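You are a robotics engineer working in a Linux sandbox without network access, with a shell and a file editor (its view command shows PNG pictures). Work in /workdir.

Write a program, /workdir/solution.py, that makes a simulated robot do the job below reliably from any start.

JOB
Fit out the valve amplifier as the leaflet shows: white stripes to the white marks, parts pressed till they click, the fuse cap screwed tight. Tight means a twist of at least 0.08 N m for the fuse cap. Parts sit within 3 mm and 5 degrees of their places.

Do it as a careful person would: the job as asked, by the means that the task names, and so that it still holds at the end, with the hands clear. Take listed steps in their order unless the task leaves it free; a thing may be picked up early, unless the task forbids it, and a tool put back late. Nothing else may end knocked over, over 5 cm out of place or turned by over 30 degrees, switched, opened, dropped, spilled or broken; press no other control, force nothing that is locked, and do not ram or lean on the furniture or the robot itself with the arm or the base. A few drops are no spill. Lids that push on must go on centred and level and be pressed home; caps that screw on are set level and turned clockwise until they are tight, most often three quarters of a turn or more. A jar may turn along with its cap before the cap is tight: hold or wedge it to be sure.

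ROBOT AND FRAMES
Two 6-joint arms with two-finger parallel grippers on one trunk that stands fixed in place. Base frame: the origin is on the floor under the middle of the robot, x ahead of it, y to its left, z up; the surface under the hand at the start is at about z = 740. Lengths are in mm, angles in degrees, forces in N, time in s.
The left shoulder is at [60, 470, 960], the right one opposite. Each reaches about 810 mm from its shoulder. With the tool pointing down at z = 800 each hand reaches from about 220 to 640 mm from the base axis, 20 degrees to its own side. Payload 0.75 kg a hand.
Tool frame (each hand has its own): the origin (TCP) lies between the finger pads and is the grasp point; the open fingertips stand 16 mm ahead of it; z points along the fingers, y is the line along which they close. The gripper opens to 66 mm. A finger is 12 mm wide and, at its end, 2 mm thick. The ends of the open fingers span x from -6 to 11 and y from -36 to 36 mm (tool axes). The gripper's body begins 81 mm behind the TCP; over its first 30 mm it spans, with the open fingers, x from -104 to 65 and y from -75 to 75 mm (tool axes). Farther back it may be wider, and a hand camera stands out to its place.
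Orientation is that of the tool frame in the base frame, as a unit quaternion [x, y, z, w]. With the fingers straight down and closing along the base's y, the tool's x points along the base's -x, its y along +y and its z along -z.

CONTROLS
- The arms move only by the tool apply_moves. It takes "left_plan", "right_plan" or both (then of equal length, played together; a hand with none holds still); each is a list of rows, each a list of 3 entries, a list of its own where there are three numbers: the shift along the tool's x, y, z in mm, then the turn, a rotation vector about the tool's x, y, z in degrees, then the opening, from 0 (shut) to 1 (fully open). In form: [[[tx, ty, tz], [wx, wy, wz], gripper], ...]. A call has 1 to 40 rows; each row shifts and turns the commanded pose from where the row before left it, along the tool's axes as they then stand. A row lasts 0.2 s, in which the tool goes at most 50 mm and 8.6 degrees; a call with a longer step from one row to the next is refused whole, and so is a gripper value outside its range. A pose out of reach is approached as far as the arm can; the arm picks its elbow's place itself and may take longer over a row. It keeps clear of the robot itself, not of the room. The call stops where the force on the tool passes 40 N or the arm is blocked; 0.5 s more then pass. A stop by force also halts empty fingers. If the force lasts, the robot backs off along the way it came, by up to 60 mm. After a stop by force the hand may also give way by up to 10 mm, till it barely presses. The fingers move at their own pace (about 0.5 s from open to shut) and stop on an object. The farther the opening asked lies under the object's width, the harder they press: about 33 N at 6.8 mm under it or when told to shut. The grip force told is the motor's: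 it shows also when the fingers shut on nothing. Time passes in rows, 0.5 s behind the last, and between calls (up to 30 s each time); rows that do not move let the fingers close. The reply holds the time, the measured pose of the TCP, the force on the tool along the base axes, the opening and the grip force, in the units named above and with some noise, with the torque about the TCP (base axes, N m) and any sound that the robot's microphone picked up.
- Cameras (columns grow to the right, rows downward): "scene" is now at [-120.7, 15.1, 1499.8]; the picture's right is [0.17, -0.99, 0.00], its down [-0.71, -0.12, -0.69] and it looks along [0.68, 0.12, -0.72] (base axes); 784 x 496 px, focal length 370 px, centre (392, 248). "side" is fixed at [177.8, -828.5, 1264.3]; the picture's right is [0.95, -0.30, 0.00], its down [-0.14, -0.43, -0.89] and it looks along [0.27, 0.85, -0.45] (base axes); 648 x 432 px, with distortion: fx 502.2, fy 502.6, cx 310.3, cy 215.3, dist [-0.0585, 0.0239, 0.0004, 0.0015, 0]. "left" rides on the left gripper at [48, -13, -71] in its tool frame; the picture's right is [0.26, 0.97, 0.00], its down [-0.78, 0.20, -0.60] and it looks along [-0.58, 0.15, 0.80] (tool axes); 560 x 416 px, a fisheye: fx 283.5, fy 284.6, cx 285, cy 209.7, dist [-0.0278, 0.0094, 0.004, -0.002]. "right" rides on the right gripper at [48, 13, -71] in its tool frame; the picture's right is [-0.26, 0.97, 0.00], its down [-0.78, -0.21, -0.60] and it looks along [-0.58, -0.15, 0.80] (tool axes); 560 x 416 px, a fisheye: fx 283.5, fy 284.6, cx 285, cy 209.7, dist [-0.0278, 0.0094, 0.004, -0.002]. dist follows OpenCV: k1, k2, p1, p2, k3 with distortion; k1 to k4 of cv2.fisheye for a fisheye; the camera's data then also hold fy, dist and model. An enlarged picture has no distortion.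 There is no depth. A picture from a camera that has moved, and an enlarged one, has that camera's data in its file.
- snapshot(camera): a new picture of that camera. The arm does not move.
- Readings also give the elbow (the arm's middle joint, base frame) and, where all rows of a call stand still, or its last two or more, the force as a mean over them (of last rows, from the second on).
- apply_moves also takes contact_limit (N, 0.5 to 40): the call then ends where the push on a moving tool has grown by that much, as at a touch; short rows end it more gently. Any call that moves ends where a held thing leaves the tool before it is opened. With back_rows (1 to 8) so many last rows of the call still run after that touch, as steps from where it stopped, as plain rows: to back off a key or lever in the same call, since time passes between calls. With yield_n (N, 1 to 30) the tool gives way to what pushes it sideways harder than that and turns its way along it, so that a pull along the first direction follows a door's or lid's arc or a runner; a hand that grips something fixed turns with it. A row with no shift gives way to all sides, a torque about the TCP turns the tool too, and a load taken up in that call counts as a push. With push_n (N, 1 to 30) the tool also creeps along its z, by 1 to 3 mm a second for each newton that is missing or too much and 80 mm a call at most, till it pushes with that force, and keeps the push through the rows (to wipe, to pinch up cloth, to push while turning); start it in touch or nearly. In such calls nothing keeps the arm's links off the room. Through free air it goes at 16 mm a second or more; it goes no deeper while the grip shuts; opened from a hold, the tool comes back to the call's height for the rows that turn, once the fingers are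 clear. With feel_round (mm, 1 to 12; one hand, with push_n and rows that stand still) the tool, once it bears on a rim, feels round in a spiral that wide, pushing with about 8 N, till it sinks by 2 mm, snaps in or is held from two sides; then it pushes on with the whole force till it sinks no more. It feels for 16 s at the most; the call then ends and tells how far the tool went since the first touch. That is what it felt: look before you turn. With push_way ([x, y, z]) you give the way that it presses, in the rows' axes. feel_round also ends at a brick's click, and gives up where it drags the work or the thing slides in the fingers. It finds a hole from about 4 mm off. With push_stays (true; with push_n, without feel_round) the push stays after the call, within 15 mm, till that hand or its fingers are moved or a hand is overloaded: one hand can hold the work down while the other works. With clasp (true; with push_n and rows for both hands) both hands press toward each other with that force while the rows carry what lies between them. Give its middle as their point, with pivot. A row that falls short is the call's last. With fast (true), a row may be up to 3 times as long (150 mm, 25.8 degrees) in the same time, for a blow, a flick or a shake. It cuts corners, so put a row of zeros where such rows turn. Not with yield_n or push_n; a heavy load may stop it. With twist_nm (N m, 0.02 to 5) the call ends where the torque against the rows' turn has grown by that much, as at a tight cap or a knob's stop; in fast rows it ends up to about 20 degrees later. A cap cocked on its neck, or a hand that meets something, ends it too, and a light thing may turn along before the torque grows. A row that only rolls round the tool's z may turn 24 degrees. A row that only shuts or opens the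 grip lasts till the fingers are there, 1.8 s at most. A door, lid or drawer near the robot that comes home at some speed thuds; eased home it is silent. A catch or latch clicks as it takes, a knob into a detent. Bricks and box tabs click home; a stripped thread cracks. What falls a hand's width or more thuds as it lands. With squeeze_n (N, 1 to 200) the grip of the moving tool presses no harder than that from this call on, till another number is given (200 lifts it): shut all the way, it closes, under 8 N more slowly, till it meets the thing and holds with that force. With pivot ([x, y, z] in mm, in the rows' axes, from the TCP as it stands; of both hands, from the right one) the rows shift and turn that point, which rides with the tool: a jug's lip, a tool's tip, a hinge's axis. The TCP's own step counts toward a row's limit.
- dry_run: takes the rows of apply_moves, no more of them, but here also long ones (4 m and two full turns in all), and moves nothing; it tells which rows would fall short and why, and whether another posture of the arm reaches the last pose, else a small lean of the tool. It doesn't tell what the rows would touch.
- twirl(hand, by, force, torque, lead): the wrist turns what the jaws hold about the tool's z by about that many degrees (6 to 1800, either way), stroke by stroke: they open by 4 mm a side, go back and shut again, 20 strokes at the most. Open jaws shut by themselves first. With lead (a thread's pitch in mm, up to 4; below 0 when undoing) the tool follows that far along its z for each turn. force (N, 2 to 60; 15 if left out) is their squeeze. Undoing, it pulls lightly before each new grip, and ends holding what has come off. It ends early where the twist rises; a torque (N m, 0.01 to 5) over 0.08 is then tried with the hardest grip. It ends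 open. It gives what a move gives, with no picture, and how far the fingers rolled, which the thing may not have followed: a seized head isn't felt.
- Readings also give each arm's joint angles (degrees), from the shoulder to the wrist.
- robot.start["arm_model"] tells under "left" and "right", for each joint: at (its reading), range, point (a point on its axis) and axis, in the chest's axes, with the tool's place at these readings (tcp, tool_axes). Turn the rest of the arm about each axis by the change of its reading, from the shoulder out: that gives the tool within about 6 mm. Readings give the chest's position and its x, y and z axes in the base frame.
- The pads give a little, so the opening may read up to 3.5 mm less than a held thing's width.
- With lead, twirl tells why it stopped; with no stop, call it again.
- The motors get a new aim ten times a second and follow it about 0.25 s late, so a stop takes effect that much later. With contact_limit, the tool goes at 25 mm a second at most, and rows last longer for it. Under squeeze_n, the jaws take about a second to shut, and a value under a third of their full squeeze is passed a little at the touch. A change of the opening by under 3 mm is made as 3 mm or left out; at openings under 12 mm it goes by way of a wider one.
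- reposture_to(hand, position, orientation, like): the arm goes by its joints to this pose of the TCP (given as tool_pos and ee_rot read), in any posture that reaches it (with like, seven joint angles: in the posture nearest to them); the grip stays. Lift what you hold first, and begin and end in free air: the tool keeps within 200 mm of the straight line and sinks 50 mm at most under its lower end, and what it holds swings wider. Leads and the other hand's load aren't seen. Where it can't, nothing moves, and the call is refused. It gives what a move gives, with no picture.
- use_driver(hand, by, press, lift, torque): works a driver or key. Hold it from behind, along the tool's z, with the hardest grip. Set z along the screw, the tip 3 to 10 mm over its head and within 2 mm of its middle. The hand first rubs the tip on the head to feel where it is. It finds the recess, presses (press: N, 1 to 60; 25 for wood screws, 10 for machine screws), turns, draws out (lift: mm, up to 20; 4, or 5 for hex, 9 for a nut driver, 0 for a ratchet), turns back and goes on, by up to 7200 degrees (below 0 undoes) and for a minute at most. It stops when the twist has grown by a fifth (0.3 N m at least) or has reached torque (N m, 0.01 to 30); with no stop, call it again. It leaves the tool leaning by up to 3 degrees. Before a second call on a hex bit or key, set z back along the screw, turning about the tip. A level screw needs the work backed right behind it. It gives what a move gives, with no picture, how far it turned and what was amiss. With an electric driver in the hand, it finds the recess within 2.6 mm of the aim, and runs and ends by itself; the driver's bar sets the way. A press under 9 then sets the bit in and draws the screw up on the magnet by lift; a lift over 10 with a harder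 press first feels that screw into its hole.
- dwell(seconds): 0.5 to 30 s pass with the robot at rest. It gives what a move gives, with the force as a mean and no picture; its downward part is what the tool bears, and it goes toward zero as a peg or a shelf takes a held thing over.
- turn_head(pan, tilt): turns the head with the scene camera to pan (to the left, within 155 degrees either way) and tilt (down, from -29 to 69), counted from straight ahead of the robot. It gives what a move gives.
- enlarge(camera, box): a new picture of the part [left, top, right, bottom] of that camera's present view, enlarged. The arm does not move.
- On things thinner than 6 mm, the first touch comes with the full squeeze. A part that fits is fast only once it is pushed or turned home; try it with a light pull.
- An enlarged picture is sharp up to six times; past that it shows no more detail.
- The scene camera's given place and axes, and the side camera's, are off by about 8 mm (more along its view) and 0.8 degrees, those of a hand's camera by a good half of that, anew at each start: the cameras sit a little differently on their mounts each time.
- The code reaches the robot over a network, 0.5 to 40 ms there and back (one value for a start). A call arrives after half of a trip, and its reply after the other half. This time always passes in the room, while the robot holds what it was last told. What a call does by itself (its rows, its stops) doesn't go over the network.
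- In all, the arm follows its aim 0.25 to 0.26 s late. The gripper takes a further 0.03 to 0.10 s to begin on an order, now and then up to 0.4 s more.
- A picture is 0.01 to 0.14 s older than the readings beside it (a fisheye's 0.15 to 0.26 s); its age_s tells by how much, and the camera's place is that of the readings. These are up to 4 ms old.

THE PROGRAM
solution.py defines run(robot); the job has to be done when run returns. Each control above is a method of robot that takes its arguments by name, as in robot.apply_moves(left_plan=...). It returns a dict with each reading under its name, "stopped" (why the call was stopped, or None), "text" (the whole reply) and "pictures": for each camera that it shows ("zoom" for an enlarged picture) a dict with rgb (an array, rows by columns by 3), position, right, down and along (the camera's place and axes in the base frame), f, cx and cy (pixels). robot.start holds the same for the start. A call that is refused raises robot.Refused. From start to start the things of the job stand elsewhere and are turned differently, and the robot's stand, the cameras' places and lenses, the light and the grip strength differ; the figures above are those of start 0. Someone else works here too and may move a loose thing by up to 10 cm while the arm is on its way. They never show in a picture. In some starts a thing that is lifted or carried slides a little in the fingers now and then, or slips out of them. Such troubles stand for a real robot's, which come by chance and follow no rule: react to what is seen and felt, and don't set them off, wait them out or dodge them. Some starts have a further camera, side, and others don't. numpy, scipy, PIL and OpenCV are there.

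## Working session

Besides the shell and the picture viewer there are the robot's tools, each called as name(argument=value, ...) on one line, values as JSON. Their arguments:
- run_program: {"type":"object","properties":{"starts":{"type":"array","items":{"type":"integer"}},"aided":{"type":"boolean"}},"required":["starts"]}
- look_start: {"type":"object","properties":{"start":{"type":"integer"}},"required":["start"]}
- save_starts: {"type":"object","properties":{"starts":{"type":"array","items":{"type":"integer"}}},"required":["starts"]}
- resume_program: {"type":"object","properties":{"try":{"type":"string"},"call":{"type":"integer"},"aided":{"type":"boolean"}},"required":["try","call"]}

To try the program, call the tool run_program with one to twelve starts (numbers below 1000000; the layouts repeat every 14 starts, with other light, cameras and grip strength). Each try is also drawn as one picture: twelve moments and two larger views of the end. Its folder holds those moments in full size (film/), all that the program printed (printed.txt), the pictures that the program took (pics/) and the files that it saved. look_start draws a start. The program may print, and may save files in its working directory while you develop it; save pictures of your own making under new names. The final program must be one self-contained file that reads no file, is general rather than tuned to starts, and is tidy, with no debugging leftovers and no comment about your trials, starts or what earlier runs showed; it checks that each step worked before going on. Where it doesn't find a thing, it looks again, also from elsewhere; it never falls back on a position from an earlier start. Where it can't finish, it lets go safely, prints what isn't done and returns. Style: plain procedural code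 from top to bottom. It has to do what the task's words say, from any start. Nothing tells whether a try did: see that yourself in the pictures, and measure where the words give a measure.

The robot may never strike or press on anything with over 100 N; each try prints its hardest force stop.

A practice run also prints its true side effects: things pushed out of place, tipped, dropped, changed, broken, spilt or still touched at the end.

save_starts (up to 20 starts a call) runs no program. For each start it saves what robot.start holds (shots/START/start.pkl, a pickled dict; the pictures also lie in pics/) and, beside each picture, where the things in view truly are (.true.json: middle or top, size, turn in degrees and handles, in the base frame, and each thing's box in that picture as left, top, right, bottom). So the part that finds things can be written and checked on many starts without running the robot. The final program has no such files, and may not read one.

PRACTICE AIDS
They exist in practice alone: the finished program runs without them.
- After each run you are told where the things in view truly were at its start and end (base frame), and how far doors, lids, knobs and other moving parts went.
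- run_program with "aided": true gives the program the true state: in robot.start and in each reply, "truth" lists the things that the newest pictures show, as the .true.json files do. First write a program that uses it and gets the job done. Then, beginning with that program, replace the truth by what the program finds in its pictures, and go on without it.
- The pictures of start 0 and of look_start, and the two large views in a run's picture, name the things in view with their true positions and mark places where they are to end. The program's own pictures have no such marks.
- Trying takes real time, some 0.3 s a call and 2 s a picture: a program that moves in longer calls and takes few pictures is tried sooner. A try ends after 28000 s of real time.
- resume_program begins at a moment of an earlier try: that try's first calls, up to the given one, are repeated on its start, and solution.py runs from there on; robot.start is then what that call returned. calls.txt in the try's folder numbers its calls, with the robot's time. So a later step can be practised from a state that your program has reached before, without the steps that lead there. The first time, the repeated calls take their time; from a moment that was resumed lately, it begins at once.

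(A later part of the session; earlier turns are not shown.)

```bash
cd /workdir; cat src/10_geo.py src/15_arm.py src/20_fit.py
```

```text
"""Fit out the valve amplifier with two arms, as its leaflet shows."""
import contextlib
import itertools

import cv2
import numpy as np
from scipy.linalg import expm
from scipy.ndimage import gaussian_filter1d, maximum_filter1d
from scipy.optimize import least_squares
from scipy.spatial import ConvexHull
from scipy.spatial.transform import Rotation

# ---------------------------------------------------------------------------------------------
# Poses (4 x 4 matrices; millimetres and degrees) and convex solids
# ---------------------------------------------------------------------------------------------
X, Y, Z = np.eye(3)
norm, inv = np.linalg.norm, np.linalg.inv


class Record:
    """A bundle of named values."""

    def __init__(self, **values):
        vars(self).update(values)


def unit(v):
    v = np.asarray(v, float)
    return v / np.maximum(norm(v, axis=-1, keepdims=True), 1e-9)


def wrap(a):
    return (a + 180) % 360 - 180


def sin(a):
    return np.sin(np.radians(a))


def cos(a):
    return np.cos(np.radians(a))


def atan2(y, x):
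    return np.degrees(np.arctan2(y, x))


def acos(value):
    return np.degrees(np.arccos(np.clip(value, -1, 1)))


def angle(a, b):
    return acos(unit(a) @ unit(b))


def shift(x=0., y=0., z=0.):
    return np.array([[1., 0, 0, x], [0, 1, 0, y], [0, 0, 1, z], [0, 0, 0, 1]])


def rx(a):
    c, s = cos(a), sin(a)
    return np.array([[1, 0, 0, 0], [0, c, -s, 0], [0, s, c, 0], [0, 0, 0, 1.]])


def ry(a):
    c, s = cos(a), sin(a)
    return np.array([[c, 0, s, 0], [0, 1, 0, 0], [-s, 0, c, 0], [0, 0, 0, 1.]])


def rz(a):
    c, s = cos(a), sin(a)
    return np.array([[c, -s, 0, 0], [s, c, 0, 0], [0, 0, 1, 0], [0, 0, 0, 1.]])


def frame(position, axes=np.eye(3)):
    T = np.eye(4)
    T[:3, :3], T[:3, 3] = axes, position
    return T


def along(position, z, x_hint):
    """The pose with this z axis whose x axis is nearest to the hint."""
    y = unit(np.cross(z, x_hint))
    return frame(position, np.column_stack([np.cross(y, unit(z)), y, unit(z)]))


def carry(T, points):
    """The points moved by T, or by each of an array of poses."""
    if T.ndim > 2:
        return points @ np.swapaxes(T[..., :3, :3], -1, -2) + T[..., None, :3, 3]
    return np.asarray(points, float) @ T[:3, :3].T + T[:3, 3]


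def turn_of(T):
    return np.degrees(Rotation.from_matrix(T[:3, :3]).as_rotvec())


def turned(rotation_vector, position=(0, 0, 0)):
    return frame(position, Rotation.from_rotvec(np.radians(rotation_vector)).as_matrix())


def heading(v):
    return atan2(v[1], v[0])


def between(A, B, share):
    T = A @ turned(turn_of(inv(A) @ B) * share)
    T[:3, 3] = A[:3, 3] + share * (B[:3, 3] - A[:3, 3])
    return T


def screw(twist):
    v, w = twist[:3], twist[3:]
    return expm(np.array([[0, -w[2], w[1], v[0]], [w[2], 0, -w[0], v[1]], [-w[1], w[0], 0, v[2]], [0, 0, 0, 0]]))


def freedom(T, slide, swing):
    """Twists (rows) that shift along and turn about the axes of T by so much each."""
    rows = [np.r_[T[:3, i] * s, 0, 0, 0] for i, s in enumerate(slide) if s]
    spins = [T[:3, i] * np.radians(s) for i, s in enumerate(swing) if s]
    return np.array(rows + [np.r_[np.cross(T[:3, 3], w), w] for w in spins]).reshape(-1, 6)


def ring_points(radius, z, count=16, centre=(0, 0)):
    a = np.arange(count) * 360 / count
    return np.column_stack([centre[0] + radius * cos(a), centre[1] + radius * sin(a), np.full(count, float(z))])


def hull(points):
    """A convex solid: its corners and its faces' planes (rows n, d with n . x + d <= 0 inside)."""
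    points = np.asarray(points, float)
    planes = np.unique(np.round(ConvexHull(points).equations, 5), axis=0)
    middle = (points.min(0) + points.max(0)) / 2
    return Record(points=points, planes=planes, middle=middle, reach=norm(points - middle, axis=1).max())


def block(xs, ys, zs):
    return hull(list(itertools.product(xs, ys, zs)))


def drum(radius, z0, z1, centre=(0, 0)):
    return hull(np.vstack([ring_points(radius, z, 16, centre) for z in (z0, z1)]))


def placed(T, solids):
    back = inv(T)
    return [Record(points=carry(T, s.points), planes=s.planes @ back, middle=carry(T, s.middle), reach=s.reach)
            for s in solids]


def depth_outside(solid, points):
    return (points @ solid.planes[:, :3].T + solid.planes[:, 3]).max(-1)


def gap(points, solids):
    """No more than the distance from the solids to the nearest of the points (of each set of them)."""
    return np.min([depth_outside(solid, points).min(-1) for solid in solids], 0)


def skin(solid, step):
    """Points all over a solid's surface, about a step apart."""
    low, high = solid.points.min(0), solid.points.max(0)
    grid = np.array(list(itertools.product(*[np.linspace(a, b, int((b - a) / step) + 2) for a, b in zip(low, high)])))
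    depth = depth_outside(solid, grid)
    return np.vstack([solid.points, grid[(depth < 0.1) & (depth > -0.6 * step)]])


def hidden(points, eye, solids, grow=-0.4):
    """Which of the points the solids (grown by so much) hide from the eye."""
    covered = np.zeros(len(points), bool)
    if not len(points):
        return covered
    middle = points.mean(0)
    extent, way = norm(points - middle, axis=1).max(), eye - middle
    for solid in solids:
        nearest = middle + way * np.clip((solid.middle - middle) @ way / (way @ way), 0, 1)
        if norm(solid.middle - nearest) > solid.reach + extent + 1:
            continue
        at_point = points @ solid.planes[:, :3].T + solid.planes[:, 3] - grow
        at_eye = solid.planes[:, :3] @ eye + solid.planes[:, 3] - grow
        slope = at_eye - at_point
        cross = -at_point / np.where(np.abs(slope) < 1e-9, 1e-9, slope)
        enter = np.where(slope < 0, cross, 0).max(1)
        leave = np.where(slope >= 0, cross, 1).min(1)
        covered |= np.maximum(enter, 0) < np.minimum(leave, 1)
    return covered


# ---------------------------------------------------------------------------------------------
# The arms: waist, shoulder, elbow, forearm roll, wrist pitch, wrist roll
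# ---------------------------------------------------------------------------------------------
HANDS = ("left", "right")
OTHER = {"left": "right", "right": "left"}
SIDE = {"left": -1, "right": 1}
SHOULDER = {"left": np.array([60., 470, 960]), "right": np.array([60., -470, 960])}
UPPER_ARM, ELBOW_OFFSET, FOREARM, WRIST = 305.85, 11.23, 300., 199.7
LOWEST = np.array([-175., -104, 2, -175, 4, -175])
HIGHEST = np.array([175., 70, 178, 175, 126, 175])
STIFFNESS = np.array([0.75, 4.6, 4.0, 0.17, 0.65, 0.18])     # N m a degree
FOREARM_SOLID, UPPER_ARM_SOLID = drum(38, -30, FOREARM + 30), drum(45, 0, UPPER_ARM)
OPENING = 66.
DOWN = ry(180)
arms = {hand: Record(offsets=np.zeros(7)) for hand in HANDS}


def links(hand, q):
    """The frames of the six joints (each turns about its z, y, y, x, y, x) and of the tool."""
    s = SIDE[hand]
    waist = shift(*SHOULDER[hand]) @ rz(s * q[0])
    upper = waist @ ry(q[1] + ELBOW_OFFSET)
    fore = upper @ shift(z=UPPER_ARM) @ ry(q[2] - ELBOW_OFFSET - 90)
    rolled = fore @ shift(FOREARM) @ rx(s * q[3])
    pitched = rolled @ ry(q[4])
    last = pitched @ rx(s * q[5])
    return [waist, upper, fore, rolled, pitched, last, last @ shift(WRIST) @ ry(90)]


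def forward(hand, q):
    return links(hand, q)[-1]


def posture(hand, T, slack=4.):
    """The joint angles that reach T (or each of an array of poses); NaN where they would come
    within the slack (millimetres, degrees) of the arm's limits."""
    wrist = T[..., :3, 3] - WRIST * T[..., :3, 2] - SHOULDER[hand]
    far, waist = norm(wrist, axis=-1), atan2(wrist[..., 1], wrist[..., 0])
    bend = acos((far ** 2 - UPPER_ARM ** 2 - FOREARM ** 2) / (2 * UPPER_ARM * FOREARM))
    rise = 90 - acos(wrist[..., 2] / far) + atan2(FOREARM * sin(bend), UPPER_ARM + FOREARM * cos(bend))
    ahead = np.stack([cos(waist) * cos(bend - rise), sin(waist) * cos(bend - rise), -sin(bend - rise)], -1)
    left = np.stack([-sin(waist), cos(waist), 0 * waist], -1)
    M = np.stack([ahead, left, np.cross(ahead, left)], -2) @ T[..., :3, :3]
    q = np.stack([SIDE[hand] * waist, 90 - rise - ELBOW_OFFSET, bend + ELBOW_OFFSET,
                  SIDE[hand] * atan2(M[..., 1, 2], -M[..., 2, 2]), acos(M[..., 0, 2]),
                  SIDE[hand] * atan2(M[..., 0, 1], -M[..., 0, 0])], -1)
    motors, margins = q - arms[hand].offsets[:6], slack * np.array([1, 0.3, 1, 1, 1, 1])
    good = (far < UPPER_ARM + FOREARM - slack) & ((motors > LOWEST + margins) & (motors < HIGHEST - margins)).all(-1)
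    return np.where(good[..., None], q, np.nan)


def strain(q):
    """How awkward a posture is: 0 when easy, infinite when out of reach."""
    beyond = (np.maximum(q - [90, 60, 150, 100, 108, 150], 0) / [30, 10, 10, 40, 10, 15]
              + np.maximum([-90, -70, 46, -100, 30, -150] - q, 0) / [30, 10, 16, 40, 12, 15])
    return np.nan_to_num((beyond ** 2).sum(-1), nan=np.inf)


def jacobian(hand, q, point=(0, 0, 0)):
    """Rows, one a joint: how a point of the tool moves (metres a radian) and how the tool turns."""
    frames = links(hand, q)
    axes = np.array([F[:3, i] for F, i in zip(frames, (2, 1, 1, 0, 1, 0))])
    axes[[0, 3, 5]] *= SIDE[hand]
    levers = carry(frames[-1], point) - np.array([F[:3, 3] for F in frames[:6]])
    return np.hstack([np.cross(axes, levers) / 1000, axes])


def shoulder_load(hand, q):
    """The torque (N m) of the arm's weight about the shoulder."""
    frames = links(hand, q)
    return sum(weight * carry(inv(frames[0]), frames[i][:3, 3])[0] for i, weight in ((2, 7.9), (4, 7.5), (6, 3))) / 1000


def lead(hand, q, way):
    """How far the motors' aims have to be ahead for the joints to move in these ways (+1, -1)."""
    load = shoulder_load(hand, q)
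    sag = jacobian(hand, q, (-17, 0, -100))[:, 2] * [0, 0, 1.25, 5, 2, 16] - [0, 0.16 * load, 0, 0, 0, 0]
    return sag + way * np.array([0.13, 0.17 + 0.085 * load, 0.35, 0.16, 0.17, 0.13])

# ---------------------------------------------------------------------------------------------
# Fitting outline models to pictures
# An outline is an array of rows: point (3), tangent (3), a vector towards the brighter side (3;
# zero where either side may be brighter) and a weight.
# ---------------------------------------------------------------------------------------------
LUMINANCE = np.float32([0.35, 0.77, 0.28])


def view_of(picture, camera):
    """A picture without distortion, made ready for fitting; camera is its pose."""
    rgb = cv2.GaussianBlur(np.asarray(picture["rgb"], np.float32), (0, 0), 0.9)
    light = np.log(rgb + 20)
    slopes = [cv2.Sobel(light, cv2.CV_32F, dx, 1 - dx, scale=1 / 8) for dx in (1, 0)]
    grain = np.percentile(np.abs(slopes[0][::2, ::2]), 40)
    return Record(raw=picture["rgb"], rgb=rgb, slopes=slopes, camera=camera, f=picture["f"],
                  size=np.array(rgb.shape[1::-1]), centre=np.array([picture["cx"], picture["cy"]]) - 0.5,
                  faint=0.012 + 4 * grain, maps={}, covers=[], free=np.ones(rgb.shape[:2], np.float32))


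def project(view, points):
    q = carry(inv(view.camera), points)
    return view.f * q[..., :2] / np.maximum(q[..., 2:], 1) + view.centre


def sight(view, pixel):
    pixel = np.asarray(pixel, float)
    flat = (pixel - view.centre) / view.f
    return unit(np.concatenate([flat, np.ones(flat.shape[:-1] + (1,))], -1)) @ view.camera[:3, :3].T


def on_level(view, pixel, z):
    ray = sight(view, pixel)
    return view.camera[:3, 3] + ray * ((z - view.camera[2, 3]) / ray[..., 2:])


def inside(view, pixels, border=3):
    return ((pixels >= border) & (pixels < view.size - border)).all(-1)


def sample(image, pixels):
    pixels = np.asarray(pixels, np.float32)
    grid = pixels.reshape(len(pixels), -1, 2)
    values = cv2.remap(image, grid, None, cv2.INTER_LINEAR, borderMode=cv2.BORDER_REPLICATE)
    return values.reshape(pixels.shape[:-1] + image.shape[2:])


def line_edge(a, b, bright=(0, 0, 0), weight=1., step=3.):
    a, b = np.asarray(a, float), np.asarray(b, float)
    count = max(1, round(norm(b - a) / step))
    rows = np.tile(np.r_[a, unit(b - a), bright, weight], (count, 1))
    rows[:, :3] += np.outer((np.arange(count) + 0.5) / count, b - a)
    return rows


def round_edge(centre, radius, outside=0, upward=0, weight=1., step=3.):
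    """A level circle; outside and upward (1, 0 or -1) tell which side of it is brighter."""
    count = max(8, round(2 * np.pi * radius / step))
    out = ring_points(1, 0, count)
    return np.column_stack([centre + radius * out, np.cross(Z, out), outside * out + upward * Z,
                            np.full(count, weight)])


def flank_edges(eye, centre, low, high, outside=0, weight=1., step=3.):
    """The two outlines of an upright cone's flank between low and high, each (radius, z)."""
    (r0, z0), (r1, z1) = low, high
    to_eye = eye - [centre[0], centre[1], z0]
    share = (r0 + to_eye[2] * (r1 - r0) / (z1 - z0)) / max(norm(to_eye[:2]), 1e-6)
    if abs(share) >= 0.98:
        return np.zeros((0, 10))
    rows = []
    for side in (-1, 1):
        a = heading(to_eye) + side * np.degrees(np.arccos(share))
        out = np.array([cos(a), sin(a), 0])
        rows.append(line_edge(np.r_[centre[:2], z0] + r0 * out, np.r_[centre[:2], z1] + r1 * out,
                              outside * out, weight, step))
    return np.vstack(rows)


def trace(view, outline, T, twists):
    """The outline's visible points in the picture, with their normals and how the twists move them."""
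    eye = view.camera[:3, 3]
    rows = outline(carry(inv(T), eye))
    points = carry(T, rows[:, :3])
    pixels = project(view, points)
    seen = inside(view, pixels) & ((points - eye) @ view.camera[:3, 2] > 15)
    seen[seen] = ~hidden(points[seen], eye, view.covers, 0.8)
    if view.free is not None and len(rows):
        seen &= sample(view.free, pixels) > 0.5
    rows, points, pixels = rows[seen], points[seen], pixels[seen]
    tangent = project(view, points + 0.1 * rows[:, 3:6] @ T[:3, :3].T) - pixels
    normal = unit(tangent) @ [[0, 1], [-1, 0]]
    side = ((project(view, points + 0.1 * rows[:, 6:9] @ T[:3, :3].T) - pixels) * normal).sum(1)
    signed = np.abs(side) > 1e-3
    normal[signed & (side < 0)] *= -1
    moved = points + 0.01 * (twists[:, None, :3] + np.cross(twists[:, None, 3:], points))
    flow = (project(view, moved) - pixels) / 0.01
    squeezed = norm(tangent, axis=1) * norm(points - eye, axis=1) / (0.1 * view.f)
    return Record(pixels=pixels, normal=normal, signed=signed, flow=flow, weight=rows[:, 9] * np.clip(squeezed, 0.1, 1))


def edge_strength(view, across, lengthwise, signed):
    """0 to 1: how clearly the colour steps across an edge, given the slopes across and along it."""
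    step = np.where(signed, across @ LUMINANCE, norm(across, axis=-1) / 1.6)
    step = np.maximum(step - 0.6 * norm(lengthwise, axis=-1), 0)
    return step, step ** 2 / (step ** 2 + view.faint ** 2)


def fine_edges(view):
    """Edge strength (0 to 255) at each pixel, for 12 signed and 6 unsigned directions."""
    gx, gy = view.slopes
    xx, xy, yy = (np.einsum("ijk,ijk->ij", a, b) for a, b in ((gx, gx), (gx, gy), (gy, gy)))
    light_x, light_y, layers = gx @ LUMINANCE, gy @ LUMINANCE, [None] * 18
    for k in range(6):
        c, s = np.float32(cos(30 * k)), np.float32(sin(30 * k))
        across = np.abs(c * c * xx + 2 * c * s * xy + s * s * yy)
        spoil, step = 0.45 * np.sqrt(np.abs(xx + yy - across)), c * light_x + s * light_y
        for index, value in ((k, step), (k + 6, -step), (k + 12, np.sqrt(across) / 1.6)):
            value = np.maximum(value - spoil, 0) ** 2
            strength = value / (value + np.float32(view.faint ** 2))
            layers[index] = cv2.convertScaleAbs(cv2.blur(strength, (2, 2)), alpha=255)
    return layers


def edge_maps(view, cell):
    """Edge strength (0 to 1) in cells of so many pixels, for each of the directions."""
    if "fine" not in view.maps:
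        view.maps["fine"] = fine_edges(view)
    if cell not in view.maps:
        maps = []
        for fine in view.maps["fine"]:
            near = cv2.blur(cv2.dilate(fine, np.ones((cell + 1, cell + 1), np.uint8)), (cell + 1, cell + 1))
            near = near[cell // 2::cell, cell // 2::cell] / np.float32(255)
            maps.append(np.pad(near - 0.6 * cv2.blur(near, (9, 9)), 1))
        view.maps[cell] = np.array(maps)
    return view.maps[cell]


def edge_layers(traced):
    direction = np.round(atan2(traced.normal[:, 1], traced.normal[:, 0]) / 30).astype(int)
    return np.where(traced.signed, direction % 12, 12 + direction % 6)


def rough_scores(view, traced, offsets, cell):
    """How well the traced outline lies on edges for each row of offsets (amounts of its twists)."""
    maps = edge_maps(view, cell)
    pixels = traced.pixels + np.tensordot(offsets, traced.flow, 1)
    cells = np.clip((pixels / cell + 1).astype(int), 0, np.array(maps.shape[:0:-1]) - 1)
    return maps[edge_layers(traced), cells[..., 1], cells[..., 0]] @ traced.weight


def rough_guesses(views, outline, T, twists, count):
    """The likeliest poses on a grid over the twists' range: amounts of the twists, and the grid's step in pixels."""
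    traces = [trace(view, outline, T, twists) for view in views]
    flow = np.concatenate([t.flow.reshape(len(twists), -1) for t in traces], 1)
    if flow.shape[1] < 20:
        return []
    modes, spans, _ = np.linalg.svd(flow / np.sqrt(flow.shape[1] / 2), full_matrices=False)
    for cell in (3, 4, 6, 8, 12, 16, 24):
        steps = np.floor(2.6 * spans / cell + 0.3).astype(int)
        if np.prod(2. * steps + 1) < 20000:
            break
    grid = np.array(list(itertools.product(*[np.arange(-n, n + 1) for n in steps])))
    offsets = grid * cell / np.maximum(spans, 1e-6) @ modes.T
    near = norm(offsets, axis=1) < 3.2
    grid, offsets = grid[near], offsets[near]
    total = sum(t.weight.sum() for t in traces)
    score = sum(rough_scores(v, t, offsets, cell) for v, t in zip(views, traces)) / total
    score -= 0.004 * (offsets ** 2).sum(1)
    guesses = []
    for _ in range(count):
        best = score.argmax()
        if score[best] > -9:
            guesses.append((offsets[best], cell))
        score[np.abs(grid - grid[best]).max(1) <= 1] = -10
    return guesses


def edge_candidates(view, traced, reach):
    """For each point, the offsets along its normal of the four clearest edges, and their strengths."""
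    n = traced.normal[:, None, None]
    t = n @ [[0, 1], [-1, 0]]
    offsets = np.arange(-reach - 1, reach + 2.)
    pixels = traced.pixels[:, None, None] + offsets[:, None, None] * n + np.array([-1.5, 0, 1.5])[:, None] * t
    gx, gy = (sample(slope, pixels).mean(2) for slope in view.slopes)
    step, strength = edge_strength(view, gx * n[..., 0] + gy * n[..., 1], gx * t[..., 0] + gy * t[..., 1],
                                   traced.signed[:, None])
    left, middle, right = step[:, :-2], step[:, 1:-1], step[:, 2:]
    peak = np.where((middle > left) & (middle >= right), strength[:, 1:-1], 0)
    exact = offsets[1:-1] + np.clip(0.5 * (right - left) / np.maximum(2 * middle - left - right, 1e-9), -0.5, 0.5)
    order = np.argsort(-peak * (1 - 0.3 * np.abs(exact) / reach), axis=1)[:, :4]
    return np.take_along_axis(exact, order, 1), np.take_along_axis(peak, order, 1)


def settle(views, outline, T0, twists, amounts, blur, sharp):
    """Pull the outline onto the nearest edges, ever more narrowly."""
    found = Record(pose=screw(amounts @ twists) @ T0, score=0., support=0., amounts=amounts,
                   spread=np.eye(len(twists)))
    for width in [w for w in (8, 5, 3, 2) if sharp < w <= blur] + [sharp, sharp]:
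        traces = [(v, trace(v, outline, found.pose, twists)) for v in views]
        traces = [(v, t) for v, t in traces if len(t.weight)]
        if sum(len(t.weight) for _, t in traces) < 8:
            return found
        candidates = [edge_candidates(v, t, int(2.5 * width + 2)) for v, t in traces]
        offset, strength = (np.vstack([c[i] for c in candidates]) for i in (0, 1))
        slope = np.vstack([np.einsum("kni,ni->nk", t.flow, t.normal) for _, t in traces])
        weight = np.concatenate([t.weight for _, t in traces])
        change = np.zeros(len(twists))
        for _ in range(4):
            belief = strength * np.exp(-0.5 * ((offset - (slope @ change)[:, None]) / width) ** 2)
            share = belief / (belief.sum(1, keepdims=True) + 0.15) * weight[:, None] / (3 * width ** 2)
            information = (slope.T * share.sum(1)) @ slope + np.eye(len(twists))
            change = np.linalg.solve(information, slope.T @ (share * offset).sum(1) - found.amounts)
        amounts = found.amounts + change
        support = belief.max(1) @ weight
        found = Record(pose=screw(amounts @ twists) @ T0, score=support / weight.sum(), support=support,
                       amounts=amounts, spread=np.linalg.inv(information))
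    return found


def fit(views, outline, T, twists, tries=3, sharp=1.2):
    """The pose near T, within the twists' range, at which the outline best matches the pictures."""
    starts = [(np.zeros(len(twists)), 3)]
    if tries:
        starts += rough_guesses(views, outline, T, twists, tries)
    results = [settle(views, outline, T, twists, amounts, max(cell, 3), sharp) for amounts, cell in starts]
    return max(results, key=lambda r: r.support * (1 - 0.006 * r.amounts @ r.amounts))
```

```bash
cd /workdir; cat src/30_models.py src/32_parts.py src/35_hand.py src/40_move.py
```

```text
# ---------------------------------------------------------------------------------------------
# The chassis. Its frame: the middle of the red deck, x to the right and y to the back as the
# leaflet shows it, z up.
# ---------------------------------------------------------------------------------------------
TABLE, MAT, LYING, DECK = 740., 748., 760., 788.
TABLE_GREY = 100.       # the table's brightness in a balanced picture
LARGE_PINS = np.array([(0, -6.5), (8, 0), (-8, 0), (0, 9.5)])
SMALL_PINS = 0.7 * LARGE_PINS
SOCKETS = [(-105, -18, 14, 12.7, SMALL_PINS), (105, -18, 14, 12.7, SMALL_PINS), (-40, -12, 17, 17, LARGE_PINS),
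           (40, -12, 17, 17, LARGE_PINS), (-30, 60, 17, 17, LARGE_PINS)]     # x, y, radius, height, holes
CLAMPS = [(25, 62), (73, 62)]
SHAFTS = [(-75, -70), (0, -70), (75, -70)]
FUSE_HOLDER = (118, 62)
TRANSFORMER = (-105, 52)
LETTERS = [(-46.9, [-87.35, -5.6, 0.15, 4.5, 7.05, 12.45, 15.1, 58.2, 62.55, 69.75, 76.25, 83.5, 89.5],
            [(-87, -84), (-72, -70), (-66, -64), (-12, -9), (15, 19), (56, 66), (70, 79), (89, 94)],
            [(-87, -84), (-72, -70), (-66, -64), (-12, -9), (-6, -2), (15, 19), (70, 79), (83, 94)]),
           (41.7, [106.75, 112.5, 116.85, 125.8], [(106, 111), (125, 130)], [(113, 116), (125, 130)])]
CHASSIS_SOLIDS = ([block((-140, 140), (-98, 98), (-48, 0)), block((-130, -80), (22, 82), (0, 40)),
                   block((-123, -87), (30, 74), (40, 51)), drum(9, 0, 20, FUSE_HOLDER)]
                  + [block((s * 140, s * 152), (-100, 100), (-48, 4)) for s in (-1, 1)]
                  + [drum(r, 0, h, (x, y)) for x, y, r, h, _ in SOCKETS]
                  + [drum(3.2, 0, 16, c) for c in SHAFTS] + [drum(19, 0, 12, c) for c in CLAMPS])


def deck_edges():
    rows = []
    for x, y, radius, height, holes in SOCKETS:
        rows.append(round_edge((x, y, height), radius, -1))
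        rows += [round_edge((x + a, y + b, height), 1.6 + radius / 20, 1, weight=0.6) for a, b in holes[:3]]
    marks = [(x, y - 22, 1.3) for x, y, *_ in SOCKETS] + [(x, y - 22, 0.85) for x, y in SHAFTS]
    for x, y, half in marks:
        for s in (-1, 1):
            rows.append(line_edge((x + s * half, y - 3, 0), (x + s * half, y + 3, 0), -s * X, 1.5, 1.5))
            rows.append(line_edge((x - 0.4, y + s * 3.6, 0), (x + 0.4, y + s * 3.6, 0), -s * Y, 1.5, 0.4))
    for y, stems, tops, bottoms in LETTERS:
        rows += [line_edge((x + s * 0.72, y - 1.5, 0), (x + s * 0.72, y + 2.5, 0), -s * X, 0.5, 2)
                 for x in stems for s in (-1, 1)]
        rows += [line_edge((a, y + s * 3.35, 0), (b, y + s * 3.35, 0), -s * Y, 1, 2)
                 for s, spans in ((1, tops), (-1, bottoms)) for a, b in spans]
    rows += [round_edge((x, y, 12), radius, weight=0.6) for x, y in CLAMPS for radius in (16.1, 18.9)]
    rows += [round_edge((x, y, 16), 2.2, weight=0.5) for x, y in SHAFTS]
    for s in (-1, 1):
        rows.append(line_edge((-138, s * 97.8, -0.2), (138, s * 97.8, -0.2), weight=0.5, step=5))
        rows.append(line_edge((s * 139.9, -95, 0), (s * 139.9, 95, 0), -s * X, 0.4, 5))
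        rows.append(line_edge((-105 + s * 25.1, 24, 0), (-105 + s * 25.1, 80, 0), s * X, 0.7))
        rows.append(line_edge((-128, 52 + s * 30.1, 0), (-82, 52 + s * 30.1, 0), s * Y, 0.7))
    return np.vstack(rows)


DECK_EDGES = deck_edges()


def chassis_outline(eye):
    rows = [DECK_EDGES, round_edge((*FUSE_HOLDER, 20), 8.9, weight=0.6, step=2),
            round_edge((*FUSE_HOLDER, 0), 9.05, 1, step=2), flank_edges(eye, FUSE_HOLDER, (9, 1), (9, 19), 1, step=2)]
    rows += [flank_edges(eye, (x, y), (r, 3), (r, h), -1, 0.6) for x, y, r, h, _ in SOCKETS[2:]]
    rows = np.vstack(rows)
    return rows[~hidden(rows[:, :3], eye, CHASSIS_SOLIDS[:-2])]



# ---------------------------------------------------------------------------------------------
# The parts. A part's frame: the middle of its foot, z up its axis, its white stripe towards -y.
# ---------------------------------------------------------------------------------------------
def end_edge(eye, radius, z, upward, outside, rim=1., crease=0., step=2.5):
    """The edge of a drum's upper (1) or lower (-1) end: where it is the outline, and where a crease."""
    rows = round_edge((0, 0, z), radius, step=step)
    near = (rows[:, :2] * (eye - rows[:, :3])[:, :2]).sum(1) > 0
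    face_seen = (eye[2] - z) * upward > 0
    outline = near != face_seen
    rows[outline, 6:9] = outside * (Z * upward + (unit(rows[outline, :3] * [1, 1, 0]) if face_seen else 0))
    rows[:, 9] = np.where(outline, rim, crease * face_seen)
    return rows[rows[:, 9] > 0]


def drum_edges(eye, radius, z0, z1, outside=0, weight=1., creases=(0, 0), bevel=0.):
    return [flank_edges(eye, (0, 0), (radius, z0 + 1), (radius, z1 - 1), outside, weight, 2.5),
            end_edge(eye, radius - bevel, z0, -1, outside, weight, creases[0]),
            end_edge(eye, radius - bevel, z1, 1, outside, weight, creases[1])]


def band_edges(eye, radius, z0, z1, step=2.5):
    rows = np.vstack([round_edge((0, 0, z), radius, 0, upward, 1.5, step) for z, upward in ((z0, 1), (z1, -1))])
    return rows[(unit(rows[:, :2]) * unit(eye - rows[:, :3])[:, :2]).sum(1) > 0.25]


def valve_outline(kind, eye):
    (radius, _), (_, neck), *glass = kind.profile
    rows = drum_edges(eye, radius, 0, neck, int(kind.colour == "dark"), 1.5, bevel=0.4)
    rows += [flank_edges(eye, (0, 0), a, b, 0, 0.8, 2.5) for a, b in zip(glass, glass[1:])]
    rows.append(end_edge(eye, *glass[-1], 1, 0, 0.5))
    rows += [round_edge((0, 0, z), kind.mica[0], weight=0.3, step=2.5) for z in kind.mica[1:]]
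    return rows


def capacitor_outline(kind, eye):
    return drum_edges(eye, kind.radius, 0, kind.height, bevel=0.8) + [band_edges(eye, kind.radius, 8, 11)]


def screen_outline(kind, eye):
    return drum_edges(eye, kind.radius, 0, kind.height, creases=(1, 1))


def knob_outline(kind, eye):
    dark = int(kind.colour == "dark")
    foot, rim = kind.radius - np.array((0, 0.2) if kind is CAP else (0.3, 1))
    rows = [flank_edges(eye, (0, 0), (foot, 1), (kind.radius, kind.height - 1.5), dark, 1, 2.5),
            end_edge(eye, foot, 0, -1, dark, 1, 0.7), end_edge(eye, rim, kind.height, 1, dark, 1, 0.7)]
    if eye[2] < 0:
        rows.append(round_edge((0, 0, 0), 9.6 if kind is CAP else 3.6, 1, step=1.5))
    if eye[2] > kind.height and kind is not CAP:
        z = kind.height + 0.4
        rows += [line_edge((1.1 * s, -1.8, z), (1.1 * s, -rim, z), -s * X, 1.5, 1) for s in (-1, 1)]
        rows += [line_edge((-0.7, -r, z), (0.7, -r, z), s * Y, 1.5, 0.5) for r, s in ((1.8, -1), (rim, 1))]
    return rows


def fuse_outline(kind, eye):
    """Its caps mirror what is round them, and so show less well than its white body."""
    return [flank_edges(eye, (0, 0), (3, 6.5), (3, 25.5), -1, 1, 1.5), band_edges(eye, 3, 6, 26, 1),
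            *[flank_edges(eye, (0, 0), (3, z), (3, z + 5), 0, 0.5, 1.5) for z in (0.5, 26.5)],
            end_edge(eye, 2.8, 32, 1, 0, 0.5, 0.5, 1), end_edge(eye, 2.8, 0, -1, 0, 0.5, 0.5, 1)]


def cover_outline(kind, eye):
    half, middle, rows = np.array([29, 35, kind.height / 2]), Z * kind.height / 2, []
    for axis, a, b in ((0, 1, 2), (1, 2, 0), (2, 0, 1)):
        for sa, sb in itertools.product((-1, 1), repeat=2):
            u, v, w = np.eye(3)[a] * sa, np.eye(3)[b] * sb, np.eye(3)[axis]
            corner = middle + half * (u + v)
            faces = [n for n in (u, v) if (eye - corner) @ n > 0]
            if faces:
                outward = faces[0] * (half @ np.abs(faces[0])) - half * (u + v)
                rows.append(line_edge(corner - w * (half - 2), corner + w * (half - 2),
                                      -outward * (len(faces) == 1), 1 if len(faces) == 1 else 0.4))
    return rows


def part_kind(name, profile, colour, edges, paint, pins=0, mica=None):
    """profile: the radius at rising heights; paint: rows of colour, height from, height to, half width."""
    radius, height = max(r for r, _ in profile), profile[-1][1]
    kind = Record(name=name, profile=profile, colour=colour, paint=paint, pins=pins, mica=mica,
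                  radius=radius, height=height)
    kind.outline = lambda eye: np.vstack(edges(kind, eye))
    kind.solids = [hull(np.vstack([ring_points(r, z, 12) for r, z in profile]))]
    kind.solids += [drum(0.72 * profile[0][0], -pins, 0)] if pins else []
    kind.points = np.vstack([skin(solid, 12) for solid in kind.solids])
    return kind


def drum_kind(name, radius, height, colour, edges, more_paint=()):
    return part_kind(name, [(radius, 0), (radius, height)], colour, edges,
                     [(colour, 3, height - 3, 0.7 * radius), *more_paint])


LARGE = part_kind("large valve", [(15, 0), (15, 22), (13.4, 23), (21, 62), (19.7, 72.5), (13.3, 84), (12.6, 93),
                                  (8, 98.5), (4, 100)], "dark", valve_outline,
                  [("dark", 3, 19, 10), ("glass", 38, 72, 4)], 14, (11, 33.3, 78.3))
BROWN = part_kind("brown-based valve", [(15, 0), (15, 22), (14.4, 23), (14.4, 69), (11.6, 76), (6, 79.5)], "rust",
                  valve_outline, [("rust", 3, 19, 10), ("glass", 37, 61, 4)], 14, (11, 34, 62.8))
SMALL = part_kind("small valve", [(10.4, 0), (10.4, 16), (10.2, 17), (10.2, 47.5), (8.7, 53), (4, 56)], "dark",
                  valve_outline, [("dark", 2, 14, 7), ("glass", 29, 42, 3)], 10, (7.8, 27.5, 44))
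CAPACITOR = drum_kind("capacitor", 15, 60, "blue", capacitor_outline)
SCREEN = drum_kind("screen", 18, 76, "grey", screen_outline, [("shaded", 12, 64, 9)])
GREY_KNOB = drum_kind("grey knob", 12.5, 18, "grey", knob_outline)
BLACK_KNOB = drum_kind("black knob", 17, 18, "dark", knob_outline)
CAP = drum_kind("fuse cap", 13, 25, "yellow", knob_outline)
FUSE = part_kind("fuse", [(3, 0), (3, 32)], "grey", fuse_outline, [("grey", 13, 23, 1)])
COVER = drum_kind("transformer cover", 29, 56, "dark", cover_outline)
COVER.solids = [block((-29, 29), (-35, 35), (0, 56))]
COVER.points = skin(COVER.solids[0], 12)
LONG, KNOBS = [LARGE, BROWN, SMALL, SCREEN, CAPACITOR], [BLACK_KNOB, GREY_KNOB]
STANCES = {COVER: (["standing"], []), FUSE: ([], ["lying", "standing"]),        # the usual ones, the odd ones
           **dict.fromkeys(LONG, (["lying", "standing"], [])),
           **dict.fromkeys(KNOBS + [CAP], (["standing"], ["inverted", "lying"]))}
SEARCH_ORDER = [COVER, CAPACITOR, CAP, BLACK_KNOB, BROWN, LARGE, SCREEN, SMALL, GREY_KNOB, FUSE]

STANDS = [(90.5, y, 18.2, 12.6, 16) for y in (-80, 0, 80)] + [(-4.2, y, 13.2, 8.7, 12) for y in (-70, 70)]
FUSE_STAND = [(-4.2, 85, 8.2, 4.4, 10)]     # x, y, outer and inner radius, height
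RIM = 4
TRAY_SOLIDS = [block((-160, 160), (-140, 140), (-8, 0))] + [
    solid for s in (-1, 1) for solid in (block((s * 154, s * 160), (-140, 140), (0, RIM)),
                                         block((-160, 160), (s * 134, s * 140), (0, RIM)))]


def stand_edges(x, y, outer, inner, height, step=3.):
    return np.vstack([round_edge((x, y, height), radius, outside, 0, 2, step)
                      for radius, outside in ((outer, -1), (inner, 1))])


def tray_edges(stands):
    """In the frame of the middle of a tray's mat, with x along its longer sides."""
    rows = [stand_edges(*stand) for stand in stands]
    for s, (inset, brighter) in itertools.product((-1, 1), ((0, -1), (6, 1))):
        x, y = s * (160 - inset), s * (140 - inset)
        rows += [line_edge((x, -130, RIM), (x, 130, RIM), s * brighter * X, step=8),
                 line_edge((-150, y, RIM), (150, y, RIM), s * brighter * Y, step=8)]
    return np.vstack(rows)


# ---------------------------------------------------------------------------------------------
# The hand, in the tool frame
# ---------------------------------------------------------------------------------------------
MOUNT = {"left": turned([-31.14, -23.95, 72.41], [48, -12.7, -71]),
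         "right": turned([-25.69, -33.34, 100.74], [48, 12.7, -71])}
FINGER = np.array([(16.5, -1, 9, 0, 1.5), (0, -6.8, 12.5, 1.5, 7), (-26, -16, 18, 4, 17.5),
                   (-42, -22, 25, 4, 26), (-72, -26, 26, 3, 26)])           # z, x from, x to, y from, y to
PAD, TIP = np.array([3.5, 0, 8]), np.array([4, 0, 16.5])
PALM = {hand: [block((-24, 24), (-75, 75), (-96, -72)), block((-28, 25), (-21, 21), (-135, -96)),
               block((-108, -28), (-23, 23), (-138, -96)), drum(35, -200, -135),
               block((40, 66), (SIDE[hand] * 13 - 13, SIDE[hand] * 13 + 13), (-90, -64))] for hand in HANDS}
FINGER_SOLIDS = {s: [hull([(x, s * y, row[0]) for row in rows for x in row[1:3] for y in row[3:]])
                     for rows in (FINGER[:3], FINGER[2:])] for s in (-1, 1)}


def finger_solids(width):
    return [solid for s, solids in FINGER_SOLIDS.items() for solid in placed(shift(y=s * width / 2), solids)]


def finger_edges(width):
    """The fingers' outlines as the hand's own camera sees them."""
    rows = []
    for s in (-1, 1):
        edges = [((9.45, 1.5, 14), (14.6, 11, -10), (0, 1, 1), 1)]
        if width > 18:
            edges += [((-1.9, 0.16, 14), (-15.85, 3.9, -26), (-1, -0.3, 0), 1),
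                      ((-1, 0.25, 16.1), (7, -0.45, 17.2), (0, -1, 1), 2)]
        for a, b, bright, weight in edges:
            a, b = (np.array([a, b]) + [0, width / 2, 0]) * [1, s, 1]
            rows.append(line_edge(a, b, np.multiply(bright, [1, s, 1]), weight, 1.5))
    return np.vstack(rows)


# ---------------------------------------------------------------------------------------------
# Moving. Joint angles and poses are true ones (readings plus the calibrated offsets); the
# motors' aims run ahead of them by what friction, sag and a wanted push take up.
# ---------------------------------------------------------------------------------------------
state, world = Record(), Record()


class Trouble(Exception):
    """A step did not work."""


def note(reply):
    """Keep what a reply tells about the arms."""
    state.heard += "".join(line for line in reply["text"].splitlines() if line.startswith("heard"))
    for hand, arm in arms.items():
        q = np.delete(np.array(reply[hand + "_joint angles"], float), 2)
        miss = reply[hand + "_tool_pos"] - forward(hand, q)[:3, 3]
        slopes = np.radians(1000 * jacobian(hand, q)[:, :3])
        arm.motors = q + slopes @ np.linalg.solve(slopes.T @ slopes + 4 * np.eye(3), miss)
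        arm.width = reply[hand + "_gripper_width"]
    return reply


def true_joints(hand, motors, offsets):
    load = shoulder_load(hand, motors)
    return motors + offsets[:6] + [0, offsets[6] * (load - 6), 0, 0, 0, 0]


def joints(hand):
    return true_joints(hand, arms[hand].motors, arms[hand].offsets)


def tool(hand):
    return forward(hand, joints(hand))


def reset_aim(hand):
    """Set the motors' aim to where the arm stands."""
    arm = arms[hand]
    arm.aim, arm.way = forward(hand, arm.motors + lead(hand, arm.motors, 0)), np.zeros(6)
    try:
        note(state.robot.reposture_to(hand=hand, position=arm.aim[:3, 3].tolist(),
                                      orientation=Rotation.from_matrix(arm.aim[:3, :3]).as_quat().tolist(),
                                      like=np.insert(arm.motors, 2, 0).tolist()))
    except state.robot.Refused:
        arm.aim = forward(hand, arm.motors)


def rows_to(arm, aim):
    """Rows from the arm's present aim to a new one, rounded as the robot rounds them."""
    start, rows = arm.aim, []
    step = inv(start) @ aim
    count = int(max(norm(step[:3, 3]) / 49, norm(turn_of(step)) / 8.5)) + 1
    for i in range(count):
        step = inv(arm.aim) @ between(start, aim, (i + 1) / count)
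        slide, turn = np.round(step[:3, 3], 1), np.round(turn_of(step), 2)
        arm.aim = arm.aim @ turned(turn, slide)
        rows.append([slide.tolist(), turn.tolist(), arm.opening / OPENING])
    return rows


def rows_along(hand, path, pushes=None):
    """Rows that take the joints along the path; pushes (rows of N m) are for the motors to add."""
    arm, rows = arms[hand], []
    last = joints(hand)
    for i, q in enumerate(path):
        arm.way = np.where(np.abs(q - last) > 0.02, np.sign(q - last), arm.way)
        motors = 2 * q - true_joints(hand, q, arm.offsets)
        motors += lead(hand, motors, arm.way) + arm.trim[(arm.way > 0).astype(int), range(6)]
        if pushes is not None:
            motors += pushes[i] / STIFFNESS
        rows += rows_to(arm, forward(hand, np.clip(motors, LOWEST + [1, 1, 1, 1, -9, 1], HIGHEST - 0.5)))
        last = q
    return rows


def play(plans, rest=1, **options):
    """Send the hands' rows, with so many rows of rest behind them; tell whether they ended at a twist."""
    length = max(len(rows) for rows in plans.values()) + rest
    for hand, rows in plans.items():
        rows += [[[0, 0, 0], [0, 0, 0], arms[hand].opening / OPENING]] * (length - len(rows))
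    for first in range(0, length, 40):
        reply = note(state.robot.apply_moves(**{hand + "_plan": rows[first:first + 40]
                                                for hand, rows in plans.items()}, **options))
        halted = [hand for hand in plans if reply["stopped"] or f"{hand} hand out of reach" in reply["text"]]
        for hand in halted:
            reset_aim(hand)
        if halted:
            break
    if reply["stopped"] and "torque grew" not in reply["stopped"]:
        raise Trouble(f"a move was stopped ({reply['stopped']})")
    return bool(reply["stopped"])


def follow(paths, rest=1):
    """Move through free air along the hands' paths, and learn from where the joints come to rest."""
    before = {hand: joints(hand) for hand in paths}
    play({hand: rows_along(hand, path) for hand, path in paths.items()}, rest)
    for hand, path in paths.items():
        arm, short = arms[hand], path[-1] - joints(hand)
        moved = np.abs(path[-1] - before[hand]) > 0.03
        if rest and np.abs(short).max() < 2.5:
            arm.trim *= 1 if np.abs(path[-1] - before[hand]).max() < 15 else 0.6
            arm.trim[(arm.way > 0).astype(int), range(6)] += 0.5 * short * moved
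            arm.trim = np.clip(arm.trim, -0.8, 0.8)


def paced(hand, corners, speed=40., spin=7.5):
    """Joint angles, one a row, along straight pieces in joint space, easing off at the end."""
    fine = np.vstack([np.linspace(a, b, int(np.abs(b - a).max() / 3) + 2)[:-1]
                      for a, b in zip(corners, corners[1:])] + [corners[-1]])
    poses = [forward(hand, q) for q in fine]
    steps = [inv(a) @ b for a, b in zip(poses, poses[1:])]
    rows = np.cumsum([0] + [max(norm(s[:3, 3]) / speed, norm(turn_of(s)) / spin, 1e-6) for s in steps])
    marks = np.linspace(0, rows[-1], int(rows[-1]) + 2)[1:]
    if rows[-1] > 2:
        marks = np.r_[0.4, np.linspace(0.4, rows[-1] - 0.3, int(rows[-1]) + 1)[1:], rows[-1]]
    return np.column_stack([np.interp(marks, rows, fine[:, j]) for j in range(6)])


def line(hand, A, B, step):
    """Joint angles along the straight way of the tool from A to B."""
    count = int(max(norm(B[:3, 3] - A[:3, 3]) / step, norm(turn_of(inv(A) @ B)) / 6)) + 1
    path = posture(hand, np.array([between(A, B, (i + 1) / count) for i in range(count)]), 0.5)
    if np.isnan(path).any() or np.abs(np.diff(path, axis=0)).max(initial=0) > 60:
        raise Trouble("a place is out of reach")
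    return path


def straight(hand, T, step=12., rest=1):
    """Move the tool straight to T, by so many millimetres a row."""
    follow({hand: line(hand, tool(hand), T, step)}, rest)


def settle_at(hand, T, point=(0, 0, 0), within=0.8, tries=5):
    """Correct the tool's pose till a point of it is that near its place (its height matters less)."""
    for _ in range(tries):
        now = tool(hand)
        if norm((carry(now, point) - carry(T, point)) * [1, 1, 0.5]) < within and norm(turn_of(inv(now) @ T)) < 1:
            break
        straight(hand, T)


def grip(hand, opening, squeeze=200):
    arms[hand].opening = float(np.clip(opening, 0, OPENING))
    play({hand: []}, 1, squeeze_n=squeeze)
    return arms[hand].width
```

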